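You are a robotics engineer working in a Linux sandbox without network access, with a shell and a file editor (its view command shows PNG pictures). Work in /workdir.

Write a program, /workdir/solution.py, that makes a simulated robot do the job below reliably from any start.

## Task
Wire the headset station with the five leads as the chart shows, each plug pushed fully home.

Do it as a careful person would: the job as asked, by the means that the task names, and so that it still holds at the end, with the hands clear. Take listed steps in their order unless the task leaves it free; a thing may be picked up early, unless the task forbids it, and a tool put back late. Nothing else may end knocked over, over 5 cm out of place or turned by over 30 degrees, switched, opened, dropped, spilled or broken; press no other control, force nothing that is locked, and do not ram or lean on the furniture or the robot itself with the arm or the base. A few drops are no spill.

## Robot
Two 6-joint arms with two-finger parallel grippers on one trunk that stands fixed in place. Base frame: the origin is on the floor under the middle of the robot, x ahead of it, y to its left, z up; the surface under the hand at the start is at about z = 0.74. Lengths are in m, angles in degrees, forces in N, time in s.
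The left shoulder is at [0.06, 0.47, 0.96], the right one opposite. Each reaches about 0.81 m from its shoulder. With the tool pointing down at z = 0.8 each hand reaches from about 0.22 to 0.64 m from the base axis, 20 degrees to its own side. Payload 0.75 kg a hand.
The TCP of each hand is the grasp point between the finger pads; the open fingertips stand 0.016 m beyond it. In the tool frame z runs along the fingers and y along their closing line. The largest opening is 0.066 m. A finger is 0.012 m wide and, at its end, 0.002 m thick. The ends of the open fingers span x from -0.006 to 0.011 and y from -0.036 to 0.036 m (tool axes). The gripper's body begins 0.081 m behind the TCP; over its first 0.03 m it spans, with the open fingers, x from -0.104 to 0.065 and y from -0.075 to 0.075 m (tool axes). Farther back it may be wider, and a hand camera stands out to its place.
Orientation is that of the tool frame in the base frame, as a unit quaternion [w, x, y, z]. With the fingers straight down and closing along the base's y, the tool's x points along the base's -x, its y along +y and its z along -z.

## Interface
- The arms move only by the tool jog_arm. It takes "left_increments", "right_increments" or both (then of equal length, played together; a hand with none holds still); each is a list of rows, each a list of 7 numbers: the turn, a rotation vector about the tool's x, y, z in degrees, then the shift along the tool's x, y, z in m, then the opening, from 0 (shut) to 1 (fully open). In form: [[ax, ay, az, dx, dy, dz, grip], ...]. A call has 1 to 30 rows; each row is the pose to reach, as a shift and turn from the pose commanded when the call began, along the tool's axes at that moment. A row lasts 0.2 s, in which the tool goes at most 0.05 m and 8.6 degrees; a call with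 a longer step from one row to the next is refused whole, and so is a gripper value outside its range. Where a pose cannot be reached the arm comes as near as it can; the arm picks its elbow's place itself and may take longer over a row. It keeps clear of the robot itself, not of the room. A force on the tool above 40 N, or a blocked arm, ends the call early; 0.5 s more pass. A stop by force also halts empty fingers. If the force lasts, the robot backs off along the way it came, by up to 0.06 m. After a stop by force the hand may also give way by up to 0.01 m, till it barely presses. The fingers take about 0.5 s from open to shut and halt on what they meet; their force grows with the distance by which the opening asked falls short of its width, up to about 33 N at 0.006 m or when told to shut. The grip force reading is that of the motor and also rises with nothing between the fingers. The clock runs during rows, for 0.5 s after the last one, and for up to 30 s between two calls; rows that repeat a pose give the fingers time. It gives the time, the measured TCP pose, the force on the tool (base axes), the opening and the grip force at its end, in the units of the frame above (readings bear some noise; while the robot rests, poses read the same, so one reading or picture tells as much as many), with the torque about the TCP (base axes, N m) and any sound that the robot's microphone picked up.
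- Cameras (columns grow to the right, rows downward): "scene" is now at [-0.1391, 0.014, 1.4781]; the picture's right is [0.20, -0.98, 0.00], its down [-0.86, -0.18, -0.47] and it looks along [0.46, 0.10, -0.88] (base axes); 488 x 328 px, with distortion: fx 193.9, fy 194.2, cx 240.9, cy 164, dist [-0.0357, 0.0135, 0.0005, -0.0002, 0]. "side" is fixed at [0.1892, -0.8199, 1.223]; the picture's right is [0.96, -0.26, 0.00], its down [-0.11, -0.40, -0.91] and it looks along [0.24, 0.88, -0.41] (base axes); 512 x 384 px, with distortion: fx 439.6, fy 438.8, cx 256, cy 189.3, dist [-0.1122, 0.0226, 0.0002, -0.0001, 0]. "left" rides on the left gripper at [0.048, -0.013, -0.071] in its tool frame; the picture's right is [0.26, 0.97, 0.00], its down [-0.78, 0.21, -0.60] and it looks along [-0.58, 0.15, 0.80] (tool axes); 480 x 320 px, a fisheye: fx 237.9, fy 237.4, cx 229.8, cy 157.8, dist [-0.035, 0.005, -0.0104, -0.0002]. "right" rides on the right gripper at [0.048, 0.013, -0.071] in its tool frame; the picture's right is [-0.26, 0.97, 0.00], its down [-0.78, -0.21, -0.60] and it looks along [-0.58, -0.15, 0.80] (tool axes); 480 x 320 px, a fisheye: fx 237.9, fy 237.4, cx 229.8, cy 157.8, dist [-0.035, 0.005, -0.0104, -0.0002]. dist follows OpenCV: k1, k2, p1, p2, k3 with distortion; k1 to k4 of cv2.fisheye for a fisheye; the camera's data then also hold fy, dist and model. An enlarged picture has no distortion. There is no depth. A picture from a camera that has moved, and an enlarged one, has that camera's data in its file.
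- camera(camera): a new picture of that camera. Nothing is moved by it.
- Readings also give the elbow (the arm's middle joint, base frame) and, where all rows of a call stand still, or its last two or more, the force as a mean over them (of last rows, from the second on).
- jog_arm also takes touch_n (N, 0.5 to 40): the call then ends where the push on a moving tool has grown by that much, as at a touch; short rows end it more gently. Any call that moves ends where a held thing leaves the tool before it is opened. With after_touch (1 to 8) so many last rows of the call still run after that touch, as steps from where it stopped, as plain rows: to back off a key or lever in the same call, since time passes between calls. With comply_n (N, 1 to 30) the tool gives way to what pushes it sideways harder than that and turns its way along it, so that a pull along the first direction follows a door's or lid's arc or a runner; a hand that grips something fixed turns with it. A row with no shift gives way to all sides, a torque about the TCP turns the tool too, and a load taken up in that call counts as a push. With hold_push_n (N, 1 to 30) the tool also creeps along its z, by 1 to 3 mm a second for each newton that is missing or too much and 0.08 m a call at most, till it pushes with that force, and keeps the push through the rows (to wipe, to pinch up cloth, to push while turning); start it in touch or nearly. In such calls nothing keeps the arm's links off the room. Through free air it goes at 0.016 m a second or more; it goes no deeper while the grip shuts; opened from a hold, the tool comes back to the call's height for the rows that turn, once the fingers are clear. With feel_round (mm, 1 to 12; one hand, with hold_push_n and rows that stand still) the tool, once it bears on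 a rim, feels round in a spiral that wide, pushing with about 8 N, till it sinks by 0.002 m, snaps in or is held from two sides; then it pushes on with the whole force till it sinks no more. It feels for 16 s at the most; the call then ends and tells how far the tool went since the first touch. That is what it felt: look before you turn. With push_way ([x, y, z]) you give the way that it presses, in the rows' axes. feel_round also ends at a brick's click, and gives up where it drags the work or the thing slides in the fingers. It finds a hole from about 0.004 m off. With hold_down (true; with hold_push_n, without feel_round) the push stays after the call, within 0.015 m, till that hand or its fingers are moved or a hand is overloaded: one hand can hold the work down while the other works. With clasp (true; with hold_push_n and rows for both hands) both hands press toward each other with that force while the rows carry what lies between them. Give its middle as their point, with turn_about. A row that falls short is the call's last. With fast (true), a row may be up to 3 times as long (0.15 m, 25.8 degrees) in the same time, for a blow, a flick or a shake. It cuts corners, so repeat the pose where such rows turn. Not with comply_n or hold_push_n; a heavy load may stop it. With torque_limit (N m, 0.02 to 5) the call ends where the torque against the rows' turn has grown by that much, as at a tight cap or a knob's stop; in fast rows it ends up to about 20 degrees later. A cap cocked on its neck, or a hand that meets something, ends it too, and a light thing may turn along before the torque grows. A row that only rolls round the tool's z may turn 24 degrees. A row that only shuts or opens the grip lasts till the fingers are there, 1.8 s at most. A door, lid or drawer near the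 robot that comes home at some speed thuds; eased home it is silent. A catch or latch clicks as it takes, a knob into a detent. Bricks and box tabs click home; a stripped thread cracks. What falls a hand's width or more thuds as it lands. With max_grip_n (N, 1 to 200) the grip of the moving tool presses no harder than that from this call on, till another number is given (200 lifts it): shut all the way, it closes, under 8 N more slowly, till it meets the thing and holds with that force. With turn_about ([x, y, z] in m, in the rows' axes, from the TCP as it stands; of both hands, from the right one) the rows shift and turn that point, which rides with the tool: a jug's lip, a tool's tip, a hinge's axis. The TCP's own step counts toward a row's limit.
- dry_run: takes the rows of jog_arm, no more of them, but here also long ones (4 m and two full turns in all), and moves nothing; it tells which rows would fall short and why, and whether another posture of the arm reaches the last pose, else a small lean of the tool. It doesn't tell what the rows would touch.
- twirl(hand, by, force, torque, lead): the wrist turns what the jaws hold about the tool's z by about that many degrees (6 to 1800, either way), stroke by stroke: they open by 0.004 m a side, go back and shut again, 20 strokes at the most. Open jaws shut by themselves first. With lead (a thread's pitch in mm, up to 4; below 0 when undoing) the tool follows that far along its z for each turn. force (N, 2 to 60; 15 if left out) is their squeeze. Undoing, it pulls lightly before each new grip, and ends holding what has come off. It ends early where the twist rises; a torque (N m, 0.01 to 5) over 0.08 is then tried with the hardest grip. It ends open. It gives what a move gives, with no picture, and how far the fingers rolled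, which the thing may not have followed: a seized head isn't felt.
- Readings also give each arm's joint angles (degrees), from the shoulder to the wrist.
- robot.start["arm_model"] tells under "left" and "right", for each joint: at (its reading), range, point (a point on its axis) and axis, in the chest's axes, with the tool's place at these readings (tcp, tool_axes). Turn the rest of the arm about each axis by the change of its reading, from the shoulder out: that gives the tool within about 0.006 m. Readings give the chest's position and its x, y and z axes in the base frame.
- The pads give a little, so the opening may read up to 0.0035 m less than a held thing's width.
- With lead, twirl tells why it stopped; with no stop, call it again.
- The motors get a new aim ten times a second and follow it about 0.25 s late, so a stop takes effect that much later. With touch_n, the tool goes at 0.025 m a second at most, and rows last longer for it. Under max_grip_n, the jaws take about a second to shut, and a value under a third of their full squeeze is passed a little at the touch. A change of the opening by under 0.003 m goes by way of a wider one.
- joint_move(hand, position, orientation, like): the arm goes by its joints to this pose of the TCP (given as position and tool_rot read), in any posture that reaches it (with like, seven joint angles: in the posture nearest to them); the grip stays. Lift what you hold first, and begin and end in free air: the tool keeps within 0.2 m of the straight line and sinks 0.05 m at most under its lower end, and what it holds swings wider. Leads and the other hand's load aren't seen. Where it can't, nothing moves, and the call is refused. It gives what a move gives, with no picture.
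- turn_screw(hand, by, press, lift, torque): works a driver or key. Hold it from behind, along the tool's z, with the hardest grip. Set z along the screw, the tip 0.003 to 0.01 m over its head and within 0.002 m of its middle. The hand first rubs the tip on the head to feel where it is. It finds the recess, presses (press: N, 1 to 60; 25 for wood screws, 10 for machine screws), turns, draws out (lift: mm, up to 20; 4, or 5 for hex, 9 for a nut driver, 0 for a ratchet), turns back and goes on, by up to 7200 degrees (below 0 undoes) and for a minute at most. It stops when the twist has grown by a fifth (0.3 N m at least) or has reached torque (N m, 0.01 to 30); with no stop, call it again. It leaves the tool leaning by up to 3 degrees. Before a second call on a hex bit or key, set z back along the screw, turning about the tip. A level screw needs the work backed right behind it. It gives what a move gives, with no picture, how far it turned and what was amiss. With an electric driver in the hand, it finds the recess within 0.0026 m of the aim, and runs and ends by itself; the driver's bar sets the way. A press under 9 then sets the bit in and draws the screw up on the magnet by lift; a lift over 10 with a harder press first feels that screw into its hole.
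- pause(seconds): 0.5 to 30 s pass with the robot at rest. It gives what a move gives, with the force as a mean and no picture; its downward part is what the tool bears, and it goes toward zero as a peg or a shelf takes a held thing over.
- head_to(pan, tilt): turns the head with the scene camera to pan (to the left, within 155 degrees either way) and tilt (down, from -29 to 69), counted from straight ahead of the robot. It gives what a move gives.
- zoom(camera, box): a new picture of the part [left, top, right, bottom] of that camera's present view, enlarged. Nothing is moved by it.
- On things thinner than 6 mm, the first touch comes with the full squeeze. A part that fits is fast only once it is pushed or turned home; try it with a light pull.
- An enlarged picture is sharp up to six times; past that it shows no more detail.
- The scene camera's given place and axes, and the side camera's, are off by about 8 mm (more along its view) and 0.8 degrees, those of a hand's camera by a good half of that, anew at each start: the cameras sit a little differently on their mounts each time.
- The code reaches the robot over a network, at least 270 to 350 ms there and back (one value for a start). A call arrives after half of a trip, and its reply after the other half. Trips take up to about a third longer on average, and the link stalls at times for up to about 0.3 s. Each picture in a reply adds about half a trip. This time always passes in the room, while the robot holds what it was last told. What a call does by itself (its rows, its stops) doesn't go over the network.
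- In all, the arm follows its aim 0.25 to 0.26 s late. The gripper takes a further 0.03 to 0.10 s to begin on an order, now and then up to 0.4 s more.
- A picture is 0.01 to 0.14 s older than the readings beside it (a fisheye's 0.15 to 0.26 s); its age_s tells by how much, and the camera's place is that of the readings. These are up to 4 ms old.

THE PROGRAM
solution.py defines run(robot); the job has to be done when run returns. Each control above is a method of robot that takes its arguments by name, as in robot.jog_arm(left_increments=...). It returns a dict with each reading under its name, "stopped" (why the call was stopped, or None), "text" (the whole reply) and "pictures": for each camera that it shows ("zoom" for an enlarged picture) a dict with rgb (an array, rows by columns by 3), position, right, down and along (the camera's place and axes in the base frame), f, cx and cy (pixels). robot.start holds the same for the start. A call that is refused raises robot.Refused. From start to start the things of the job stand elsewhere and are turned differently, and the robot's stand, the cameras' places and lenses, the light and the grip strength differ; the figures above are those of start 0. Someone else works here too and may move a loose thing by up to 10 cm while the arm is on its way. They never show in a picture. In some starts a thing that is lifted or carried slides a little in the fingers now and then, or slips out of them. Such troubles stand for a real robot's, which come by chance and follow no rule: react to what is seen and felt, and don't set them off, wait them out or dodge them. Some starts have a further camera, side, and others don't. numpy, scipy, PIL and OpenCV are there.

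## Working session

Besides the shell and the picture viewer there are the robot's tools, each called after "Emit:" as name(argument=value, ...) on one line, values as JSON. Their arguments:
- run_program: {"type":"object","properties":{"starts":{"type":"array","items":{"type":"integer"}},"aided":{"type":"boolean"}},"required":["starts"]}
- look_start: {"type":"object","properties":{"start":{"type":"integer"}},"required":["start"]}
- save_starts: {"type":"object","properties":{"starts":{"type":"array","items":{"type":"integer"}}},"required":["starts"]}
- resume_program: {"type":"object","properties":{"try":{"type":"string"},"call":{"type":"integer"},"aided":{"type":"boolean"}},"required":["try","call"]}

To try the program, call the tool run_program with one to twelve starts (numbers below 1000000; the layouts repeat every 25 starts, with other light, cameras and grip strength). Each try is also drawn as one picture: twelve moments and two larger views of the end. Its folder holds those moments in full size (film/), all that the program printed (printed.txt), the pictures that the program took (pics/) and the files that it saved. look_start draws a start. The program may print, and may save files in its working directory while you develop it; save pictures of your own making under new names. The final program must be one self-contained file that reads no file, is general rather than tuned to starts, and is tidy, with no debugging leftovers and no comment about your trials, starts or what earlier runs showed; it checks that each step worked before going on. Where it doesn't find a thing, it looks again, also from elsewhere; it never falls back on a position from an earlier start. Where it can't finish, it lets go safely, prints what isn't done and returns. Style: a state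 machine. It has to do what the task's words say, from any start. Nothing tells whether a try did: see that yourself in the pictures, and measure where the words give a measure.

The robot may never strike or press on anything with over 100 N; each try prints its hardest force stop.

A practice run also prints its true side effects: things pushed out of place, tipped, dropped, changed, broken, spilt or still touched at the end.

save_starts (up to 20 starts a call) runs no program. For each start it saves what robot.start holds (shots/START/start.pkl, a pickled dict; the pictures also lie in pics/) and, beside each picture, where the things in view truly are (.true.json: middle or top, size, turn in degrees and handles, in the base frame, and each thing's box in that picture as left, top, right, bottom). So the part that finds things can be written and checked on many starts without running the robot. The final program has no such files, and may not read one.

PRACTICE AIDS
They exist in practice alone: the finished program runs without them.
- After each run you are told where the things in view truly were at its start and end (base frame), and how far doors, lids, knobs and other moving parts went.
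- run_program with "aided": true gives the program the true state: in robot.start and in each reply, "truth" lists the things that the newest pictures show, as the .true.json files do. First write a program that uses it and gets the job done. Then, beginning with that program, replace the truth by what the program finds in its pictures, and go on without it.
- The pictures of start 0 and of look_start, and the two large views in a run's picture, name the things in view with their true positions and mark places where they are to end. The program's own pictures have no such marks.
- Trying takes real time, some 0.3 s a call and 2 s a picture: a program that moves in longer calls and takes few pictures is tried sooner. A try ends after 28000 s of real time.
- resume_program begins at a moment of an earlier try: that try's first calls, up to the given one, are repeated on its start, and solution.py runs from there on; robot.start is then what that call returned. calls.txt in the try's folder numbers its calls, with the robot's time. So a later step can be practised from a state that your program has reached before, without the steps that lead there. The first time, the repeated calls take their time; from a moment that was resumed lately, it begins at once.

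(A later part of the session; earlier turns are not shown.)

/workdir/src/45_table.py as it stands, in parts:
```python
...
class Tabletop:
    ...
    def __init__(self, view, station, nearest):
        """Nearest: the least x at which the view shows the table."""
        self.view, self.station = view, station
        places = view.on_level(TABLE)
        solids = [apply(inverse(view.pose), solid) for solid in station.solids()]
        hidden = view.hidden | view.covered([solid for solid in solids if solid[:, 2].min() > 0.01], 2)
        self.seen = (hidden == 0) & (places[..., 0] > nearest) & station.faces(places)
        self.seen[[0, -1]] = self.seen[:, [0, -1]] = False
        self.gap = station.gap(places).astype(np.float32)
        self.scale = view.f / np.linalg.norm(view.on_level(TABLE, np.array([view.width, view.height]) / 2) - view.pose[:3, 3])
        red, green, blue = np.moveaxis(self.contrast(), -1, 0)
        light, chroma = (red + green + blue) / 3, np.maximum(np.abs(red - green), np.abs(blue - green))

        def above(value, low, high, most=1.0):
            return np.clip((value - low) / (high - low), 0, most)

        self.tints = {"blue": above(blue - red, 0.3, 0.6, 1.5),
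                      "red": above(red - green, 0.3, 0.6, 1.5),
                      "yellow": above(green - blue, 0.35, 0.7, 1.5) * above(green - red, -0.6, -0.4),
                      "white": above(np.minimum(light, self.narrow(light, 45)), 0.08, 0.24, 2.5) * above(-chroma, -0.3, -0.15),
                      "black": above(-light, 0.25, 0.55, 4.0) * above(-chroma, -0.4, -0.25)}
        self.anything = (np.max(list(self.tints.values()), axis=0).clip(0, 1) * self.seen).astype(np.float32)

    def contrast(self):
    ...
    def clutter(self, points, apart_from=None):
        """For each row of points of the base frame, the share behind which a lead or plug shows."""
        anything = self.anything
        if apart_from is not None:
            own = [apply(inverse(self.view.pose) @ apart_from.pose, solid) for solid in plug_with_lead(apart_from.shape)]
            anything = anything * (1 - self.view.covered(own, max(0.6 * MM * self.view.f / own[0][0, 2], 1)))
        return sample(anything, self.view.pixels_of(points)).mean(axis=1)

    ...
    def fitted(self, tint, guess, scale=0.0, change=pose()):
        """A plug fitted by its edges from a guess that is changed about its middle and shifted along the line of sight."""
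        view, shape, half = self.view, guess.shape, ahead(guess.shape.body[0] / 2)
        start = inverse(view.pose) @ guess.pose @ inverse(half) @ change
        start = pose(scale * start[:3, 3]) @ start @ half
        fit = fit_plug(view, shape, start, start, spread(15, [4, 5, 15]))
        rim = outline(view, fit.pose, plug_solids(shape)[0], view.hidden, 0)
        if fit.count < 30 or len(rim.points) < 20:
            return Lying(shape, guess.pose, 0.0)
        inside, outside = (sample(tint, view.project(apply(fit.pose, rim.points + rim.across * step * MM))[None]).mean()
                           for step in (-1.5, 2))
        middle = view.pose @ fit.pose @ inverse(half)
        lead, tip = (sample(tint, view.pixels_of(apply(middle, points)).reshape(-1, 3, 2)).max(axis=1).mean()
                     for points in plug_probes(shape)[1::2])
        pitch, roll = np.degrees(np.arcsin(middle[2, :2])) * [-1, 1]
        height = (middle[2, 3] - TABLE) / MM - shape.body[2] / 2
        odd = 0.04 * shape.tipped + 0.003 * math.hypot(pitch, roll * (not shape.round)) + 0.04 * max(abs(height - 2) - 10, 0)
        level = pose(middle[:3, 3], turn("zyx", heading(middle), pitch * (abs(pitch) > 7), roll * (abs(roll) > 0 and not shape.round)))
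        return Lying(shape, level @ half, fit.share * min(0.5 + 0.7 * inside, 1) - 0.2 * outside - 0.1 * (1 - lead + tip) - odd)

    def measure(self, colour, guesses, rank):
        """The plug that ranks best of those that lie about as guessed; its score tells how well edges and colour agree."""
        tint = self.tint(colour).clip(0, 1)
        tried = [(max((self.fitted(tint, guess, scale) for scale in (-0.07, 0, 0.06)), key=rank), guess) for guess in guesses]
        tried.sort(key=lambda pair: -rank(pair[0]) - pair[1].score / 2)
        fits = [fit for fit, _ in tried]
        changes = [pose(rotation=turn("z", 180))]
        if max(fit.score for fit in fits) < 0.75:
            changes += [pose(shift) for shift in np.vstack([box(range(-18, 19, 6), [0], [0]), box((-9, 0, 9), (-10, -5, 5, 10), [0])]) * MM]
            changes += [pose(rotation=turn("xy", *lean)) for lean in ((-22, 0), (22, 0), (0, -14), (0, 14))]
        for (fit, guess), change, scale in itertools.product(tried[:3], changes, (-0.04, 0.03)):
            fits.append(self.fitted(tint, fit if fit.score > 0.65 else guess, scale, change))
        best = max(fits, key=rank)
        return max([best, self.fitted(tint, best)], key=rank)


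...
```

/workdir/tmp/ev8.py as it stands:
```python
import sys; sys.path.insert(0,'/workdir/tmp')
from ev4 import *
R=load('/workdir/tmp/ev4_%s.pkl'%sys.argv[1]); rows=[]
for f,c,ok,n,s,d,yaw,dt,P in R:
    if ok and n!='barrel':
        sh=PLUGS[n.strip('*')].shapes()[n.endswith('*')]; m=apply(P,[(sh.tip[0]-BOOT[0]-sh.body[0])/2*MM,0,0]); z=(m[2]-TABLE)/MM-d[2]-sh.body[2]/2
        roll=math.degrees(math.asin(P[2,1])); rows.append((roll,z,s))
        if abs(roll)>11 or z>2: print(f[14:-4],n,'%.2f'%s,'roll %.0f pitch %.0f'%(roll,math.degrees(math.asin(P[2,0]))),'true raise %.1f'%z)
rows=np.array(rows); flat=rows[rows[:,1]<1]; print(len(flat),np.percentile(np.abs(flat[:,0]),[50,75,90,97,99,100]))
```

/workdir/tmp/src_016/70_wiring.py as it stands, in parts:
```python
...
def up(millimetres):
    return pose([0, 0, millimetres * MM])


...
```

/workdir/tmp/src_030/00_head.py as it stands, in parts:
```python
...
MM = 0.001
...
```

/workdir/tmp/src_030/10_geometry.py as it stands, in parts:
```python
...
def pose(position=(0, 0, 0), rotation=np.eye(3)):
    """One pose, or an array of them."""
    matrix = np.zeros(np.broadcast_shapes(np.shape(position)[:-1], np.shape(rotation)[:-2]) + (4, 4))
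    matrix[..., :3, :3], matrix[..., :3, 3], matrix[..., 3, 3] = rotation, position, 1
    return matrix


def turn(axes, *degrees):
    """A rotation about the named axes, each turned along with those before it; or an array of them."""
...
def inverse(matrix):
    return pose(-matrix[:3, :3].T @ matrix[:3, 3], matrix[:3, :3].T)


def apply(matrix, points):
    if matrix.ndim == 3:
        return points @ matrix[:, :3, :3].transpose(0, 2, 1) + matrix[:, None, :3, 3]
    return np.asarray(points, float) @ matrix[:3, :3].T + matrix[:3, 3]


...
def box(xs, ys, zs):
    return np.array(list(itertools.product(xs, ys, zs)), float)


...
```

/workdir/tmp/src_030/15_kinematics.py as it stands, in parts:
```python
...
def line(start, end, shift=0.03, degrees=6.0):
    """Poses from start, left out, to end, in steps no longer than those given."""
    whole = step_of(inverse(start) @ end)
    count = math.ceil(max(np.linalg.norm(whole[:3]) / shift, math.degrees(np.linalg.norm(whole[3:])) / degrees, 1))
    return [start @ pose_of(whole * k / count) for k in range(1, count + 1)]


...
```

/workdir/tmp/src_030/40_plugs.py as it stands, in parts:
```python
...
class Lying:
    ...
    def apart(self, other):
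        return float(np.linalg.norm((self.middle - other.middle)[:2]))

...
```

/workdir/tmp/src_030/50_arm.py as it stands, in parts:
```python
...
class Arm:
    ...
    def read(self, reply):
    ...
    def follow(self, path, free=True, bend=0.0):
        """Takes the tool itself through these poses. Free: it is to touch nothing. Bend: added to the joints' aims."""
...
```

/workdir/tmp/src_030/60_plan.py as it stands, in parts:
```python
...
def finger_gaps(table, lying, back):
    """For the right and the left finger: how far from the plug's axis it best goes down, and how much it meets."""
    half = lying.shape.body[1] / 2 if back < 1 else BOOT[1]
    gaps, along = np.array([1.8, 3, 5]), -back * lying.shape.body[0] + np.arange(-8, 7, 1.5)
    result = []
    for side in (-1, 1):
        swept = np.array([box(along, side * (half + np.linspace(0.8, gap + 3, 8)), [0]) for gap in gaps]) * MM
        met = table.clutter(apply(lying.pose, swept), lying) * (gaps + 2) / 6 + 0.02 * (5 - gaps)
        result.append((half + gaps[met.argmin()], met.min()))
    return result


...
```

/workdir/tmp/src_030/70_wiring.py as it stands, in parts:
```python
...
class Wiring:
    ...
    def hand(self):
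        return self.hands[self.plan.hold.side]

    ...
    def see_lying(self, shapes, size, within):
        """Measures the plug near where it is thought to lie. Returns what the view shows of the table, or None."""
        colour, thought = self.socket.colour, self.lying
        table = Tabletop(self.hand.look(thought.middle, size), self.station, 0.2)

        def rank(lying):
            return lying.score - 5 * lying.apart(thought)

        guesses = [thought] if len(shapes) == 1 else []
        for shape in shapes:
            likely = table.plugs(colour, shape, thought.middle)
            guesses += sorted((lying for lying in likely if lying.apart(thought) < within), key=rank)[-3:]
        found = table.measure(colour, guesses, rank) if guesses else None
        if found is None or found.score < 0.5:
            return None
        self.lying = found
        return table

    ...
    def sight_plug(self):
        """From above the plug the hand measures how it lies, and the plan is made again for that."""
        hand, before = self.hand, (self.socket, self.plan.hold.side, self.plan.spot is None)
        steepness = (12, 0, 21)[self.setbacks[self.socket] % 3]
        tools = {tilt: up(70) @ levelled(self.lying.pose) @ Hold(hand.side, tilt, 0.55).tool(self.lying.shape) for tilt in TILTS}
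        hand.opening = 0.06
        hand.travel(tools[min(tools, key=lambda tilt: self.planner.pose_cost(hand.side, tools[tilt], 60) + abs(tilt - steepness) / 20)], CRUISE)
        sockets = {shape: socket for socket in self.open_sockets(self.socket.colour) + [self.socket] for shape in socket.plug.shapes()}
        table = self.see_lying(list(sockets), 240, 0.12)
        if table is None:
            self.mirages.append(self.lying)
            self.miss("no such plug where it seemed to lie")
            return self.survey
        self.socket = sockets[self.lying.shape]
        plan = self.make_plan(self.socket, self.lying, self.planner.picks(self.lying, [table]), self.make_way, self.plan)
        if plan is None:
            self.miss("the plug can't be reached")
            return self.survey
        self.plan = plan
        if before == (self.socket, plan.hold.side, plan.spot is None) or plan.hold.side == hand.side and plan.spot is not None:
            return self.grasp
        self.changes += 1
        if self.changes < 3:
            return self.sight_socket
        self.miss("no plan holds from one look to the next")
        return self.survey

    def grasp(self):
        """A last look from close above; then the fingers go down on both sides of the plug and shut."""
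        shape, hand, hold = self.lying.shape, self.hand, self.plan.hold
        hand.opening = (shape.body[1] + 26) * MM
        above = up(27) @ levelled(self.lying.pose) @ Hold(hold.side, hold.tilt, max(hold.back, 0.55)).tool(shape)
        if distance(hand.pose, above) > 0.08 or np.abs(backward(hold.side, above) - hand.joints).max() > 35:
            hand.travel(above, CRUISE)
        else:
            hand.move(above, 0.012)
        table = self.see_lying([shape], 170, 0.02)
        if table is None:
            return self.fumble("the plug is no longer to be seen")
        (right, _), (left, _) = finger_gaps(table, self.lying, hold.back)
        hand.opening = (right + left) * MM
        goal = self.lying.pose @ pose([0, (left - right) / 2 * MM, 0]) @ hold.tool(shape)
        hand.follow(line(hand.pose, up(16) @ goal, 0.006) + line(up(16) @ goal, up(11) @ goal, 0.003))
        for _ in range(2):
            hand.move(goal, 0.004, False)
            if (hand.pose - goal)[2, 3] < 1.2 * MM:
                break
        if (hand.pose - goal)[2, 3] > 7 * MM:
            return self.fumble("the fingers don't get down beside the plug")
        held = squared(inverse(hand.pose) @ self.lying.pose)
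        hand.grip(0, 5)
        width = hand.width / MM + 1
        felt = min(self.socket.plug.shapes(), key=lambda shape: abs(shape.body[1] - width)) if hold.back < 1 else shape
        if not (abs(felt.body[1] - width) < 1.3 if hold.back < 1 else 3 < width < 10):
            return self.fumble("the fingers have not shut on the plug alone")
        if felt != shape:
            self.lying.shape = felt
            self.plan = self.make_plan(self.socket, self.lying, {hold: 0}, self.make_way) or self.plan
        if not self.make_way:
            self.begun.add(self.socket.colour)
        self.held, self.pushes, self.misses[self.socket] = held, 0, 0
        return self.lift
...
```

View /workdir/tmp/m.png

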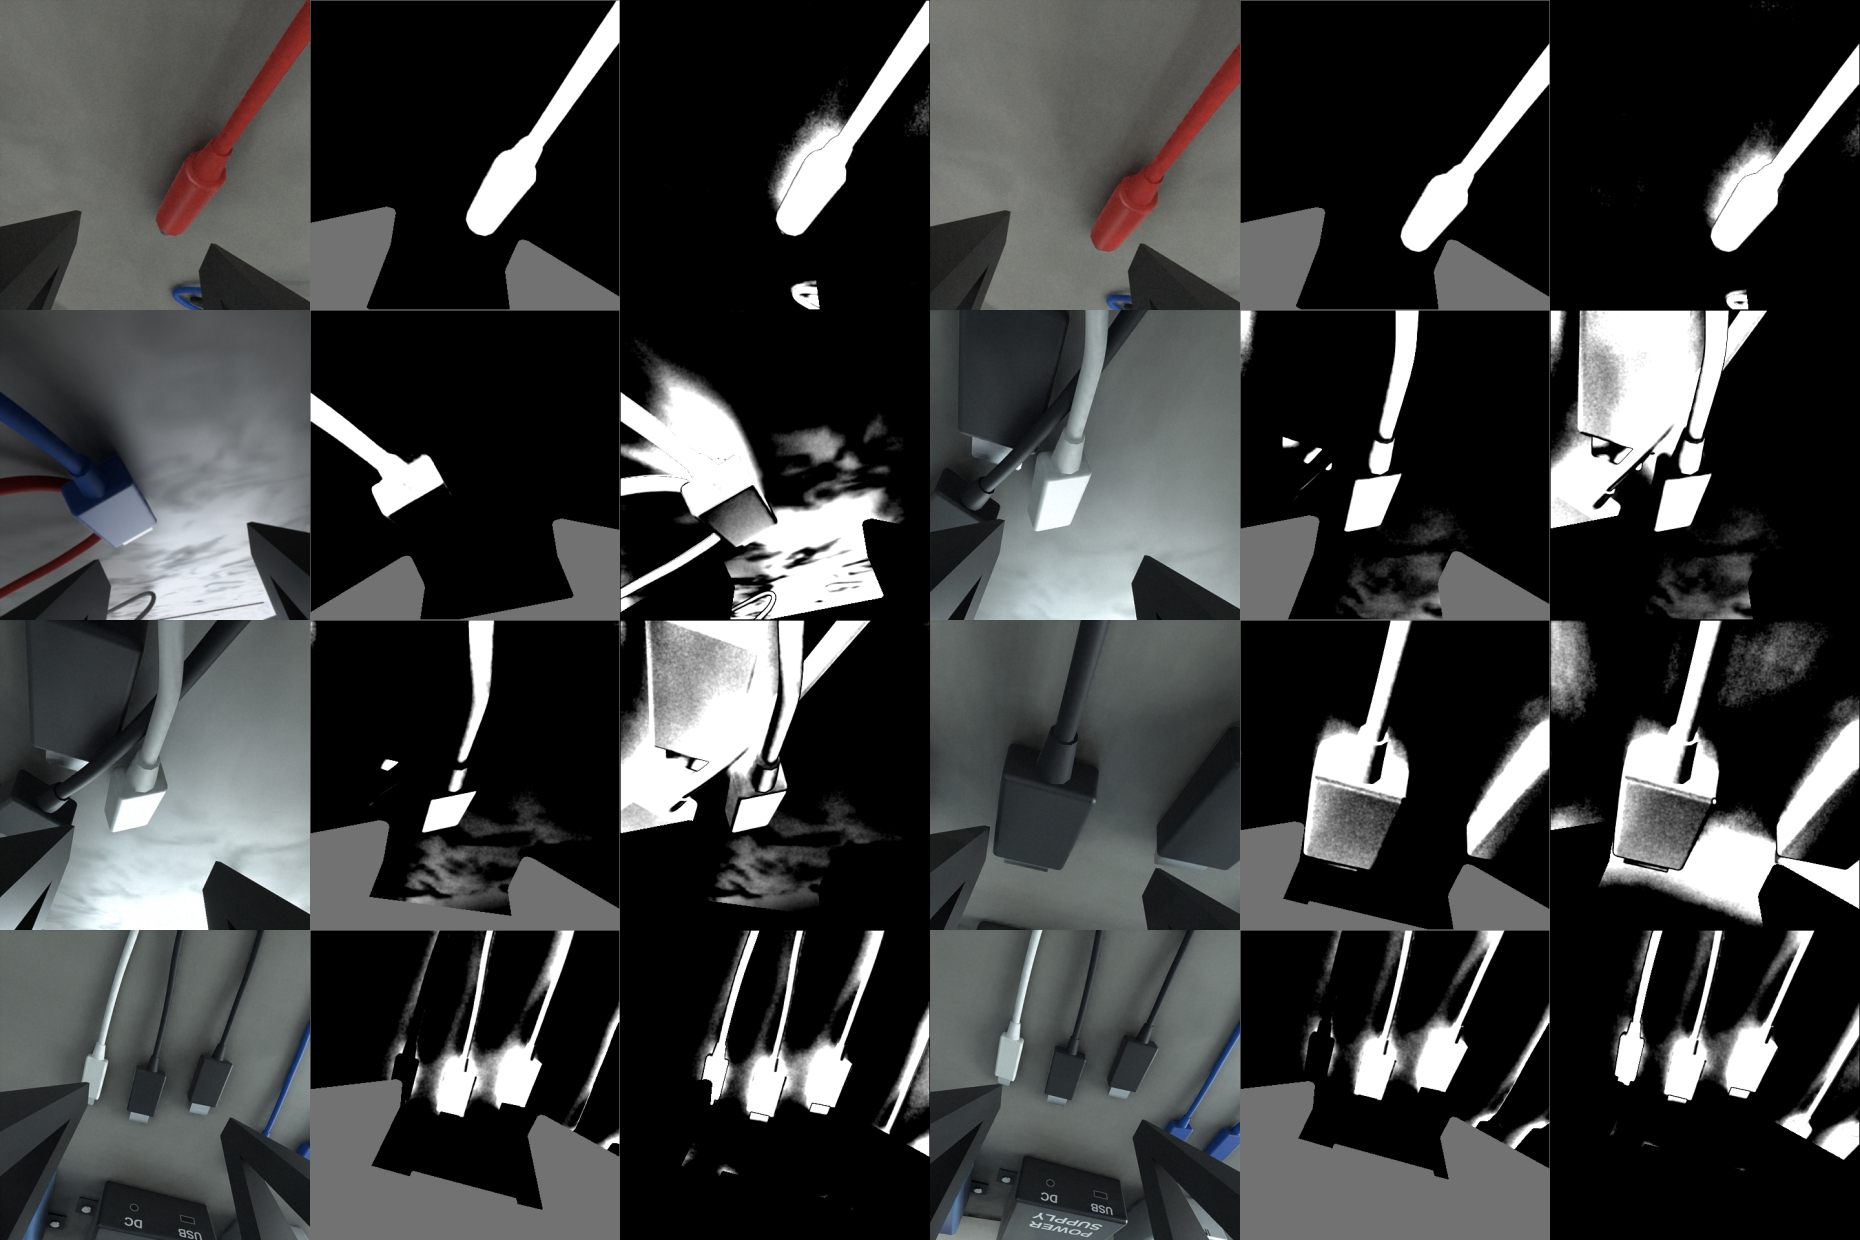

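```bash
cd /workdir; python3 - <<'E'
p='src/45_table.py'; s=open(p).read()
s=s.replace('roll * (abs(roll) > 0 and not shape.round)','roll * (abs(roll) > 12 and not shape.round)')
old=s[s.index('        changes = [pose(rotation=turn("z", 180))]'):s.index('        for (fit, guess), change, scale in')]
new='''        changes, score = [pose(rotation=turn("z", 180))], max(fit.score for fit in fits)
        if score < 0.86:
            changes += [pose(rotation=turn("x", roll)) for roll in (-22, 22)]
        if score < 0.75:
            changes += [pose(shift) for shift in np.vstack([box(range(-18, 19, 6), [0], [0]), box((-9, 0, 9), (-10, -5, 5, 10), [0])]) * MM]
            changes += [pose(rotation=turn("y", pitch)) for pitch in (-14, 14)]
'''
s=s.replace(old,new)
s=s.replace('''        self.anything = (np.max(list(self.tints.values()), axis=0).clip(0, 1) * self.seen).astype(np.float32)
''','''        unlike_shade = [tint - 0.4 * (colour == "black") for colour, tint in self.tints.items()]
        self.anything = (np.max(unlike_shade, axis=0).clip(0, 1) * self.seen).astype(np.float32)
''')
open(p,'w').write(s)

p='src/60_plan.py'; s=open(p).read()
old=s[s.index('        met = table.clutter(apply(lying.pose, swept)'):s.index('    return result')]
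new='''        crowded = table.clutter(apply(lying.pose, swept), lying)
        best = np.argmin(crowded * (1 + gaps / 30) - 0.035 * gaps)
        result.append((half + gaps[best], np.min(crowded * (gaps + 2) / 6 + 0.02 * (5 - gaps))))
'''
s=s.replace(old,new)
open(p,'w').write(s)

p='src/70_wiring.py'; s=open(p).read()
s=s.replace('''            return lying.score - 5 * lying.apart(thought)
''','''            return lying.score - 5 * lying.apart(thought) - 20 * max(lying.apart(thought) - within, 0)
''')
s=s.replace("if lying.apart(thought) < within), key=rank)","if lying.apart(thought) < within + 0.02), key=rank)")
s=s.replace("self.see_lying(list(sockets), 240, 0.12)","self.see_lying(list(sockets), 240, 0.11 if self.step is None else 0.02)")
s=s.replace('''        hand.follow(line(hand.pose, up(16) @ goal, 0.006) + line(up(16) @ goal, up(11) @ goal, 0.003))
''','''        high, low = (pose(height * MM * self.lying.pose[:3, 2]) @ goal for height in (17, 11))
        for _ in range(2):
            hand.follow(line(hand.pose, high, 0.006) + line(high, low, 0.003))
            if abs((inverse(low) @ hand.pose)[1, 3]) < 2.2 * MM:
                break
''')
s=s.replace("else 3 < width < 10):","else 1.8 < width < 10):")
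open(p,'w').write(s)
E
export OMP_NUM_THREADS=1 OPENBLAS_NUM_THREADS=1; time python3 tmp/ev4.py '030_start23,030_start2,030_start11,027_start4,027_start7,025_start10,030_start27' roll | tail -40; python3 tmp/ev8.py roll
```

```text
030_start2/v/113_r_sight_plug black OK HDMI* 0.72 [ 8.  5. -3.] -161 3.0s
030_start2/v/114_r_grasp black OK HDMI* 0.59 [14.  7. -5.] -161 3.3s
030_start2/v/117_r_sight_plug black OK HDMI* 0.71 [ 3.  5. -0.] -161 3.3s
030_start2/v/118_r_grasp black OK HDMI* 0.64 [15. 11. -8.] -161 3.1s
030_start2/v/121_r_sight_plug black OK HDMI* 0.74 [15.  6. -8.] -158 3.0s
030_start2/v/122_r_grasp black OK HDMI* 0.71 [7. 1. 3.] -159 3.3s
027_start4/v/055_l_grasp white OK USB-A 0.60 [ 5. -3.  3.] 2 3.1s
027_start4/v/070_l_grasp white OK USB-A 0.60 [-4.  0. -3.] 0 3.1s
027_start4/v/110_l_grasp black OK HDMI 0.61 [-1.  4. -7.] 0 2.9s
027_start4/v/152_r_grasp blue OK USB-A 0.52 [11.  1.  1.] 1 1.4s
027_start4/v/156_r_grasp blue NO USB-A 1.00 [ 2. -4. -1.] 2 1.6s
027_start7/v/131_l_grasp red OK barrel 0.52 [13.  0. 16.] 179 3.1s
025_start10/v/064_r_grasp black OK HDMI 0.64 [-7.  2. -6.] -2 1.5s
025_start10/v/068_r_grasp black OK HDMI 0.62 [-9.  1. -6.] -2 2.2s
030_start27/v/040_l_grasp black OK HDMI 0.62 [12. -0. -4.] -0 3.6s
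030_start27/v/082_r_grasp blue OK USB-A 0.55 [3. 6. 3.] 1 1.5s
030_start27/v/111_l_sight_plug white OK USB-C 0.60 [ 3.  2. -2.] -9 2.9s
030_start27/v/112_l_grasp white NO USB-C 1.00 [ 3.  2. -1.] -9 2.8s
030_start27/v/115_l_sight_plug white OK USB-C* 0.52 [8. 1. 3.] -10 5.6s
030_start27/v/116_l_grasp white NO USB-C* 1.00 [ 7.  4. -1.] -10 3.1s
030_start27/v/119_l_sight_plug white OK USB-C 0.58 [8. 2. 3.] -9 4.8s
030_start27/v/120_l_grasp white NO USB-C 1.00 [8. 2. 2.] -9 2.8s
030_start27/v/165_r_sight_plug black OK HDMI* 0.73 [4. 5. 1.] -16 5.0s
030_start27/v/166_r_grasp black OK HDMI* 0.70 [5. 4. 3.] -17 3.1s
030_start27/v/169_r_sight_plug black OK HDMI* 0.56 [3. 3. 1.] -179 4.6s
030_start27/v/173_r_sight_plug black NO HDMI 1.00 [-21. -27.  -5.] -130 5.3s
030_start27/v/176_r_sight_plug black OK HDMI* 0.60 [-5.  4.  1.] 179 5.2s
030_start27/v/177_r_grasp black OK HDMI* 0.60 [16.  5. -7.] 179 4.4s
030_start27/v/180_r_sight_plug black OK HDMI* 0.62 [2. 4. 3.] -153 5.4s
030_start27/v/181_r_grasp black NO HDMI* 1.00 [-13. -30.  -4.] 1 4.3s
030_start27/v/184_r_sight_plug white OK USB-C* 0.57 [-5.  5. -1.] 4 2.8s
030_start27/v/185_r_grasp white NO USB-C* 1.00 [-4.  5. -0.] 4 2.8s
030_start27/v/188_r_sight_plug white OK USB-C* 0.55 [-1.  5.  4.] 6 2.6s
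030_start27/v/189_r_grasp white NO USB-C* 1.00 [-1.  5.  4.] 6 2.8s
030_start27/v/192_r_sight_plug white OK USB-C 0.54 [-2. -0.  6.] 4 2.4s
030_start27/v/193_r_grasp white OK USB-C 0.57 [-2.  0.  5.] 4 2.6s
030_start27/v/197_l_sight_plug white OK USB-C 0.54 [10.  0. -5.] 6 3.5s
030_start27/v/199_l_sight_plug white NO USB-C 1.00 [ 5.  6. -8.] 0 3.0s
030_start27/v/202_l_sight_plug white OK USB-C* 0.57 [ 8.  1. -6.] 4 4.5s
377 no 9 mean t 1.6
030_start23/v/120_r_sight_plug USB-A 0.88 roll -22 pitch 0 true raise 3.1
030_start23/v/121_r_grasp USB-A 0.84 roll -23 pitch 0 true raise 3.1
030_start23/v/124_r_sight_plug USB-A 0.89 roll -23 pitch 0 true raise 3.1
030_start23/v/125_r_grasp USB-A 0.90 roll -24 pitch 0 true raise 3.1
030_start23/v/128_r_sight_plug USB-A 0.87 roll -23 pitch 0 true raise 3.1
030_start23/v/129_r_grasp USB-A 0.86 roll -23 pitch 0 true raise 3.1
030_start23/v/136_r_sight_plug USB-A 0.78 roll -22 pitch 0 true raise 5.1
030_start23/v/137_r_grasp USB-A 0.62 roll 0 pitch 0 true raise 5.1
030_start23/v/140_r_sight_plug USB-A 0.84 roll -22 pitch 0 true raise 3.1
030_start23/v/141_r_grasp USB-A 0.89 roll -23 pitch 0 true raise 3.1
030_start23/v/144_r_sight_plug USB-A 0.83 roll -23 pitch 0 true raise 3.1
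030_start23/v/145_r_grasp USB-A 0.83 roll -23 pitch 0 true raise 3.1
030_start23/v/163_l_sight_plug USB-A 0.84 roll 0 pitch 0 true raise 2.1
030_start23/v/164_l_grasp USB-A 0.88 roll 0 pitch 0 true raise 2.1
030_start23/v/170_r_sight_plug USB-A 0.89 roll -22 pitch 0 true raise 2.1
030_start23/v/171_r_grasp USB-A 0.89 roll -20 pitch 0 true raise 2.1
030_start23/v/174_r_sight_plug USB-A 0.87 roll -23 pitch 0 true raise 3.1
030_start23/v/175_r_grasp USB-A 0.85 roll -24 pitch 0 true raise 3.1
030_start23/v/178_r_sight_plug USB-A 0.87 roll -22 pitch 0 true raise 3.1
030_start23/v/179_r_grasp USB-A 0.88 roll -23 pitch 0 true raise 3.1
030_start2/v/125_r_sight_plug HDMI 0.80 roll 0 pitch 0 true raise 2.4
030_start2/v/126_r_grasp HDMI 0.77 roll 0 pitch 0 true raise 2.4
027_start4/v/035_l_sight_plug USB-A 0.94 roll 0 pitch 0 true raise 2.1
027_start4/v/036_l_grasp USB-A 0.93 roll 0 pitch -8 true raise 2.1
027_start4/v/054_l_sight_plug USB-A 0.66 roll 0 pitch 0 true raise 5.1
027_start4/v/055_l_grasp USB-A 0.60 roll 0 pitch 15 true raise 5.1
027_start4/v/144_r_sight_plug USB-A 0.95 roll 0 pitch 0 true raise 4.1
027_start4/v/145_r_grasp USB-A 0.90 roll 0 pitch 0 true raise 4.1
027_start4/v/151_r_sight_plug USB-A 0.89 roll -20 pitch 0 true raise 2.1
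027_start4/v/152_r_grasp USB-A 0.52 roll -17 pitch 0 true raise 2.1
027_start4/v/155_r_sight_plug USB-A 0.88 roll -20 pitch 0 true raise 2.1
027_start4/v/159_r_sight_plug USB-A 0.86 roll -18 pitch 0 true raise 2.1
027_start4/v/160_r_grasp USB-A 0.83 roll -17 pitch 0 true raise 2.1
030_start27/v/081_r_sight_plug USB-A 0.82 roll 0 pitch 0 true raise 2.1
030_start27/v/082_r_grasp USB-A 0.55 roll 0 pitch 0 true raise 2.1
030_start27/v/111_l_sight_plug USB-C 0.60 roll -22 pitch 0 true raise 5.6
030_start27/v/115_l_sight_plug USB-C* 0.52 roll 0 pitch 0 true raise 3.2
030_start27/v/119_l_sight_plug USB-C 0.58 roll -22 pitch 0 true raise 5.6
030_start27/v/145_l_sight_plug HDMI 0.69 roll 0 pitch 0 true raise 2.4
030_start27/v/146_l_grasp HDMI 0.78 roll 0 pitch -7 true raise 2.4
030_start27/v/150_r_sight_plug HDMI 0.67 roll 0 pitch -13 true raise 5.4
030_start27/v/151_r_grasp HDMI 0.69 roll 0 pitch -11 true raise 5.4
030_start27/v/157_r_sight_plug HDMI* 0.81 roll 26 pitch 0 true raise 2.5
030_start27/v/158_r_grasp HDMI* 0.70 roll 26 pitch 0 true raise 2.5
030_start27/v/161_r_sight_plug HDMI* 0.81 roll -16 pitch 0 true raise 1.5
030_start27/v/162_r_grasp HDMI* 0.72 roll -16 pitch 0 true raise 1.5
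030_start27/v/184_r_sight_plug USB-C* 0.57 roll 0 pitch -15 true raise 3.2
030_start27/v/188_r_sight_plug USB-C* 0.55 roll 0 pitch 0 true raise 3.2
030_start27/v/192_r_sight_plug USB-C 0.54 roll 0 pitch -16 true raise 5.6
030_start27/v/193_r_grasp USB-C 0.57 roll 0 pitch -20 true raise 5.6
030_start27/v/202_l_sight_plug USB-C* 0.57 roll 21 pitch 0 true raise -1.8
207 [ 0.    0.    0.    0.    0.   20.94]
real	5m53.852s
user	9m54.175s
sys	0m25.591s
```

```bash
cd /workdir; python3 - <<'E'
p='src/70_wiring.py'; s=open(p).read()
s=s.replace('''        table = self.see_lying([shape], 170, 0.02)
        if table is None:
''','''        direction = self.lying.pose[:3, 0]
        table = self.see_lying([shape], 170, 0.02)
        if table is None or direction @ self.lying.pose[:3, 0] < 0.7:
''')
open(p,'w').write(s)
E
sh mkexp.sh
```

```text
(no output)
```

Emit:
run_program(starts=[27,52,77,73,98,36,49], aided=true)

```text
start 27: the program ran to its end; ended at 1468 s after 537 calls; force stops 0; side effects: none; picture: runs/031_start27/film.png
truly, at the start (base frame, m): white lead middle [0.322, -0.01, 0.744]; white plug middle [0.423, -0.027, 0.744], turned -112.0 degrees; white plug middle [0.408, -0.073, 0.745], turned -114.0 degrees; red lead middle [0.415, -0.265, 0.744]; red plug middle [0.513, -0.304, 0.746], turned -125.0 degrees; red plug middle [0.486, -0.342, 0.746], turned -127.0 degrees; black lead middle [0.303, 0.06, 0.744]; black plug middle [0.417, 0.104, 0.745], turned -79.0 degrees; black plug middle [0.42, 0.059, 0.745], turned -81.0 degrees; blue lead middle [0.356, 0.176, 0.743]; blue plug middle [0.451, 0.222, 0.745], turned -77.0 degrees; blue plug middle [0.462, 0.175, 0.745], turned -77.0 degrees; yellow lead middle [0.378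, -0.215, 0.744]; yellow plug middle [0.458, -0.148, 0.746], turned -63.0 degrees; yellow plug middle [0.481, -0.19, 0.747], turned -65.0 degrees
truly, at the end (base frame, m): white lead middle [0.421, 0.199, 0.757]; white plug middle [0.52, 0.255, 0.768], turned -89.0 degrees; white plug middle [0.518, 0.141, 0.769], turned -91.0 degrees; red lead middle [0.428, 0.04, 0.758]; red plug middle [0.519, -0.01, 0.769], turned -91.0 degrees; red plug middle [0.52, 0.089, 0.768], turned -90.0 degrees; black lead middle [0.428, -0.155, 0.758]; black plug middle [0.518, -0.258, 0.769], turned -97.0 degrees; black plug middle [0.518, -0.06, 0.768], turned -90.0 degrees; blue lead middle [0.419, -0.156, 0.754]; blue plug middle [0.519, -0.11, 0.768], turned -90.0 degrees; blue plug middle [0.518, -0.207, 0.768], turned -93.0 degrees; yellow lead middle [0.424, -0.371, 0.756]; yellow plug middle [0.523, -0.312, 0.768], turned -90.0 degrees; yellow plug middle [0.522, -0.43, 0.768], turned -90.0 degrees
black lead, mini computer VIDEO: the fingers don't get down beside the plug
red lead, link unit DC: the plug has swivelled in the fingers

start 52: the program ran to its end; ended at 1791 s after 665 calls; force stops 0; side effects: none; picture: runs/031_start52/film.png
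truly, at the start (base frame, m): white lead middle [0.322, -0.01, 0.744]; white plug middle [0.423, -0.027, 0.744], turned -112.0 degrees; white plug middle [0.408, -0.072, 0.745], turned -114.0 degrees; red lead middle [0.415, -0.265, 0.744]; red plug middle [0.513, -0.304, 0.746], turned -125.0 degrees; red plug middle [0.486, -0.342, 0.746], turned -127.0 degrees; black lead middle [0.303, 0.061, 0.744]; black plug middle [0.417, 0.104, 0.745], turned -79.0 degrees; black plug middle [0.42, 0.059, 0.745], turned -81.0 degrees; blue lead middle [0.356, 0.176, 0.743]; blue plug middle [0.451, 0.222, 0.745], turned -77.0 degrees; blue plug middle [0.462, 0.175, 0.745], turned -77.0 degrees; yellow lead middle [0.378, -0.215, 0.744]; yellow plug middle [0.458, -0.148, 0.746], turned -63.0 degrees; yellow plug middle [0.481, -0.19, 0.747], turned -65.0 degrees
truly, at the end (base frame, m): white lead middle [0.421, 0.193, 0.757]; white plug middle [0.519, 0.252, 0.768], turned -81.0 degrees; white plug middle [0.519, 0.141, 0.769], turned -90.0 degrees; red lead middle [0.42, 0.041, 0.757]; red plug middle [0.52, 0.089, 0.768], turned -90.0 degrees; red plug middle [0.52, -0.01, 0.769], turned -91.0 degrees; black lead middle [0.43, -0.161, 0.757]; black plug middle [0.519, -0.259, 0.769], turned -91.0 degrees; black plug middle [0.518, -0.062, 0.768], turned -83.0 degrees; blue lead middle [0.418, -0.158, 0.757]; blue plug middle [0.518, -0.112, 0.767], turned -83.0 degrees; blue plug middle [0.518, -0.207, 0.767], turned -91.0 degrees; yellow lead middle [0.423, -0.37, 0.756]; yellow plug middle [0.522, -0.312, 0.769], turned -90.0 degrees; yellow plug middle [0.522, -0.43, 0.769], turned -90.0 degrees
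black lead, mini computer VIDEO: the fingers don't get down beside the plug
black lead, mini computer VIDEO: the fingers have not shut on the plug alone
blue lead, link unit USB: the plug has come out of its socket
black lead, mini computer VIDEO: the plug has come out of its socket

start 77: the program ran to its end; ended at 1504 s after 547 calls; force stops 0; side effects: none; picture: runs/031_start77/film.png
truly, at the start (base frame, m): white lead middle [0.322, -0.01, 0.744]; white plug middle [0.423, -0.027, 0.744], turned -112.0 degrees; white plug middle [0.408, -0.072, 0.745], turned -114.0 degrees; red lead middle [0.415, -0.265, 0.744]; red plug middle [0.513, -0.304, 0.746], turned -125.0 degrees; red plug middle [0.486, -0.342, 0.746], turned -127.0 degrees; black lead middle [0.303, 0.061, 0.744]; black plug middle [0.417, 0.104, 0.745], turned -79.0 degrees; black plug middle [0.42, 0.059, 0.745], turned -81.0 degrees; blue lead middle [0.356, 0.176, 0.743]; blue plug middle [0.451, 0.222, 0.745], turned -77.0 degrees; blue plug middle [0.462, 0.175, 0.745], turned -77.0 degrees; yellow lead middle [0.378, -0.215, 0.744]; yellow plug middle [0.458, -0.148, 0.746], turned -63.0 degrees; yellow plug middle [0.481, -0.19, 0.747], turned -65.0 degrees
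truly, at the end (base frame, m): white lead middle [0.421, 0.198, 0.756]; white plug middle [0.519, 0.255, 0.768], turned -88.0 degrees; white plug middle [0.519, 0.141, 0.769], turned -90.0 degrees; red lead middle [0.42, 0.041, 0.756]; red plug middle [0.519, 0.089, 0.769], turned -90.0 degrees; red plug middle [0.52, -0.009, 0.768], turned -91.0 degrees; black lead middle [0.413, -0.16, 0.756]; black plug middle [0.519, -0.06, 0.769], turned -89.0 degrees; black plug middle [0.519, -0.259, 0.768], turned -91.0 degrees; blue lead middle [0.419, -0.159, 0.756]; blue plug middle [0.518, -0.11, 0.768], turned -89.0 degrees; blue plug middle [0.519, -0.208, 0.768], turned -91.0 degrees; yellow lead middle [0.423, -0.371, 0.755]; yellow plug middle [0.522, -0.312, 0.768], turned -90.0 degrees; yellow plug middle [0.522, -0.43, 0.768], turned -90.0 degrees
black lead, mini computer VIDEO: the fingers don't get down beside the plug
black lead, mini computer VIDEO: the plug is no longer to be seen
black lead, mini computer VIDEO: the fingers don't get down beside the plug

start 73: the program ran to its end; ended at 1221 s after 469 calls; force stops 0; side effects: none; picture: runs/031_start73/film.png
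truly, at the start (base frame, m): white lead middle [0.329, 0.082, 0.744]; white plug middle [0.418, 0.038, 0.744], turned -130.0 degrees; white plug middle [0.395, -0.003, 0.745], turned -132.0 degrees; red lead middle [0.3, -0.281, 0.743]; red plug middle [0.376, -0.209, 0.746], turned -60.0 degrees; red plug middle [0.4, -0.251, 0.746], turned -60.0 degrees; black lead middle [0.282, 0.159, 0.743]; black plug middle [0.365, 0.244, 0.745], turned -56.0 degrees; black plug middle [0.392, 0.204, 0.746], turned -55.0 degrees; blue lead middle [0.26, 0.344, 0.743]; blue plug middle [0.365, 0.348, 0.745], turned -101.0 degrees; blue plug middle [0.355, 0.301, 0.745], turned -101.0 degrees; yellow lead middle [0.339, -0.168, 0.743]; yellow plug middle [0.406, -0.087, 0.746], turned -53.0 degrees; yellow plug middle [0.435, -0.125, 0.746], turned -52.0 degrees; wiring chart middle [0.734, -0.001, 0.873], turned -87.0 degrees
truly, at the end (base frame, m): white lead middle [0.371, 0.345, 0.757]; white plug middle [0.469, 0.404, 0.768], turned -87.0 degrees; white plug middle [0.469, 0.291, 0.769], turned -90.0 degrees; red lead middle [0.378, 0.191, 0.758]; red plug middle [0.469, 0.14, 0.769], turned -90.0 degrees; red plug middle [0.47, 0.239, 0.769], turned -90.0 degrees; black lead middle [0.361, -0.011, 0.755]; black plug middle [0.468, 0.088, 0.768], turned -85.0 degrees; black plug middle [0.468, -0.109, 0.768], turned -93.0 degrees; blue lead middle [0.376, -0.01, 0.757]; blue plug middle [0.469, -0.058, 0.769], turned -90.0 degrees; blue plug middle [0.469, 0.04, 0.769], turned -89.0 degrees; yellow lead middle [0.373, -0.221, 0.755]; yellow plug middle [0.472, -0.162, 0.768], turned -89.0 degrees; yellow plug middle [0.472, -0.28, 0.768], turned -90.0 degrees

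start 98: the program ran to its end; ended at 1380 s after 522 calls; force stops 0; side effects: none; picture: runs/031_start98/film.png
truly, at the start (base frame, m): white lead middle [0.329, 0.082, 0.744]; white plug middle [0.418, 0.038, 0.744], turned -130.0 degrees; white plug middle [0.395, -0.003, 0.745], turned -132.0 degrees; red lead middle [0.3, -0.281, 0.743]; red plug middle [0.376, -0.209, 0.746], turned -60.0 degrees; red plug middle [0.4, -0.251, 0.746], turned -60.0 degrees; black lead middle [0.282, 0.159, 0.743]; black plug middle [0.365, 0.244, 0.745], turned -56.0 degrees; black plug middle [0.392, 0.204, 0.746], turned -55.0 degrees; blue lead middle [0.26, 0.344, 0.743]; blue plug middle [0.365, 0.348, 0.745], turned -101.0 degrees; blue plug middle [0.355, 0.301, 0.745], turned -101.0 degrees; yellow lead middle [0.339, -0.168, 0.743]; yellow plug middle [0.406, -0.087, 0.746], turned -53.0 degrees; yellow plug middle [0.435, -0.125, 0.746], turned -52.0 degrees; wiring chart middle [0.734, -0.001, 0.873], turned -87.0 degrees
truly, at the end (base frame, m): white lead middle [0.371, 0.346, 0.757]; white plug middle [0.469, 0.404, 0.768], turned -87.0 degrees; white plug middle [0.468, 0.291, 0.769], turned -90.0 degrees; red lead middle [0.378, 0.191, 0.759]; red plug middle [0.469, 0.14, 0.769], turned -92.0 degrees; red plug middle [0.469, 0.239, 0.769], turned -90.0 degrees; black lead middle [0.362, -0.012, 0.754]; black plug middle [0.468, 0.088, 0.768], turned -85.0 degrees; black plug middle [0.468, -0.109, 0.768], turned -91.0 degrees; blue lead middle [0.375, -0.009, 0.757]; blue plug middle [0.468, -0.058, 0.769], turned -90.0 degrees; blue plug middle [0.468, 0.04, 0.768], turned -89.0 degrees; yellow lead middle [0.374,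 -0.221, 0.755]; yellow plug middle [0.472, -0.162, 0.768], turned -90.0 degrees; yellow plug middle [0.473, -0.28, 0.768], turned -90.0 degrees
white lead, charger INPUT: the fingers don't get down beside the plug
black lead, mini computer VIDEO: the plug has swivelled in the fingers

start 36: the program ran to its end; ended at 1329 s after 494 calls; force stops 0; side effects: none; picture: runs/031_start36/film.png
truly, at the start (base frame, m): white lead middle [0.308, -0.042, 0.743]; white plug middle [0.396, 0.006, 0.744], turned -73.0 degrees; white plug middle [0.408, -0.018, 0.746], turned -58.0 degrees; red lead middle [0.376, -0.404, 0.743]; red plug middle [0.456, -0.336, 0.746], turned -63.0 degrees; red plug middle [0.478, -0.379, 0.746], turned -63.0 degrees; black lead middle [0.38, 0.138, 0.743]; black plug middle [0.48, 0.202, 0.745], turned -69.0 degrees; black plug middle [0.497, 0.157, 0.745], turned -69.0 degrees; blue lead middle [0.399, 0.291, 0.743]; blue plug middle [0.504, 0.301, 0.745], turned -97.0 degrees; blue plug middle [0.498, 0.253, 0.745], turned -97.0 degrees; yellow lead middle [0.398, -0.092, 0.745]; yellow plug middle [0.496, -0.126, 0.746], turned -121.0 degrees; yellow plug middle [0.473, -0.168, 0.746], turned -123.0 degrees
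truly, at the end (base frame, m): white lead middle [0.456, 0.276, 0.758]; white plug middle [0.519, 0.305, 0.769], turned -89.0 degrees; white plug middle [0.519, 0.192, 0.768], turned -91.0 degrees; red lead middle [0.42, 0.09, 0.757]; red plug middle [0.52, 0.139, 0.768], turned -90.0 degrees; red plug middle [0.52, 0.04, 0.769], turned -90.0 degrees; black lead middle [0.413, -0.109, 0.755]; black plug middle [0.519, -0.01, 0.768], turned -89.0 degrees; black plug middle [0.519, -0.209, 0.768], turned -92.0 degrees; blue lead middle [0.418, -0.108, 0.756]; blue plug middle [0.519, -0.06, 0.768], turned -90.0 degrees; blue plug middle [0.518, -0.158, 0.768], turned -89.0 degrees; yellow lead middle [0.424, -0.322, 0.755]; yellow plug middle [0.523, -0.262, 0.768], turned -90.0 degrees; yellow plug middle [0.523, -0.38, 0.768], turned -89.0 degrees

start 49: the program ran to its end; ended at 1372 s after 509 calls; force stops 0; side effects: none; picture: runs/031_start49/film.png
truly, at the start (base frame, m): white lead middle [0.312, 0.041, 0.743]; white plug middle [0.414, 0.029, 0.745], turned -110.0 degrees; white plug middle [0.4, -0.018, 0.745], turned -112.0 degrees; red lead middle [0.279, -0.199, 0.743]; red plug middle [0.383, -0.183, 0.746], turned -95.0 degrees; red plug middle [0.379, -0.231, 0.746], turned -95.0 degrees; black lead middle [0.356, 0.108, 0.744]; black plug middle [0.451, 0.18, 0.745], turned -64.0 degrees; black plug middle [0.472, 0.137, 0.745], turned -66.0 degrees; blue lead middle [0.287, 0.369, 0.743]; blue plug middle [0.391, 0.351, 0.745], turned -113.0 degrees; blue plug middle [0.372, 0.307, 0.745], turned -113.0 degrees; yellow lead middle [0.333, -0.119, 0.743]; yellow plug middle [0.432, -0.086, 0.746], turned -85.0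 degrees; yellow plug middle [0.437, -0.133, 0.746], turned -85.0 degrees
truly, at the end (base frame, m): white lead middle [0.371, 0.297, 0.756]; white plug middle [0.47, 0.355, 0.768], turned -88.0 degrees; white plug middle [0.469, 0.241, 0.768], turned -90.0 degrees; red lead middle [0.37, 0.139, 0.755]; red plug middle [0.47, 0.188, 0.768], turned -88.0 degrees; red plug middle [0.469, 0.091, 0.767], turned -92.0 degrees; black lead middle [0.362, -0.064, 0.755]; black plug middle [0.468, 0.039, 0.768], turned -88.0 degrees; black plug middle [0.468, -0.159, 0.769], turned -92.0 degrees; blue lead middle [0.386, -0.086, 0.767]; blue plug middle [0.468, -0.012, 0.768], turned -85.0 degrees; blue plug middle [0.467, -0.107, 0.768], turned -93.0 degrees; yellow lead middle [0.374, -0.271, 0.755]; yellow plug middle [0.473, -0.212, 0.768], turned -89.0 degrees; yellow plug middle [0.472, -0.33, 0.768], turned -90.0 degrees
```

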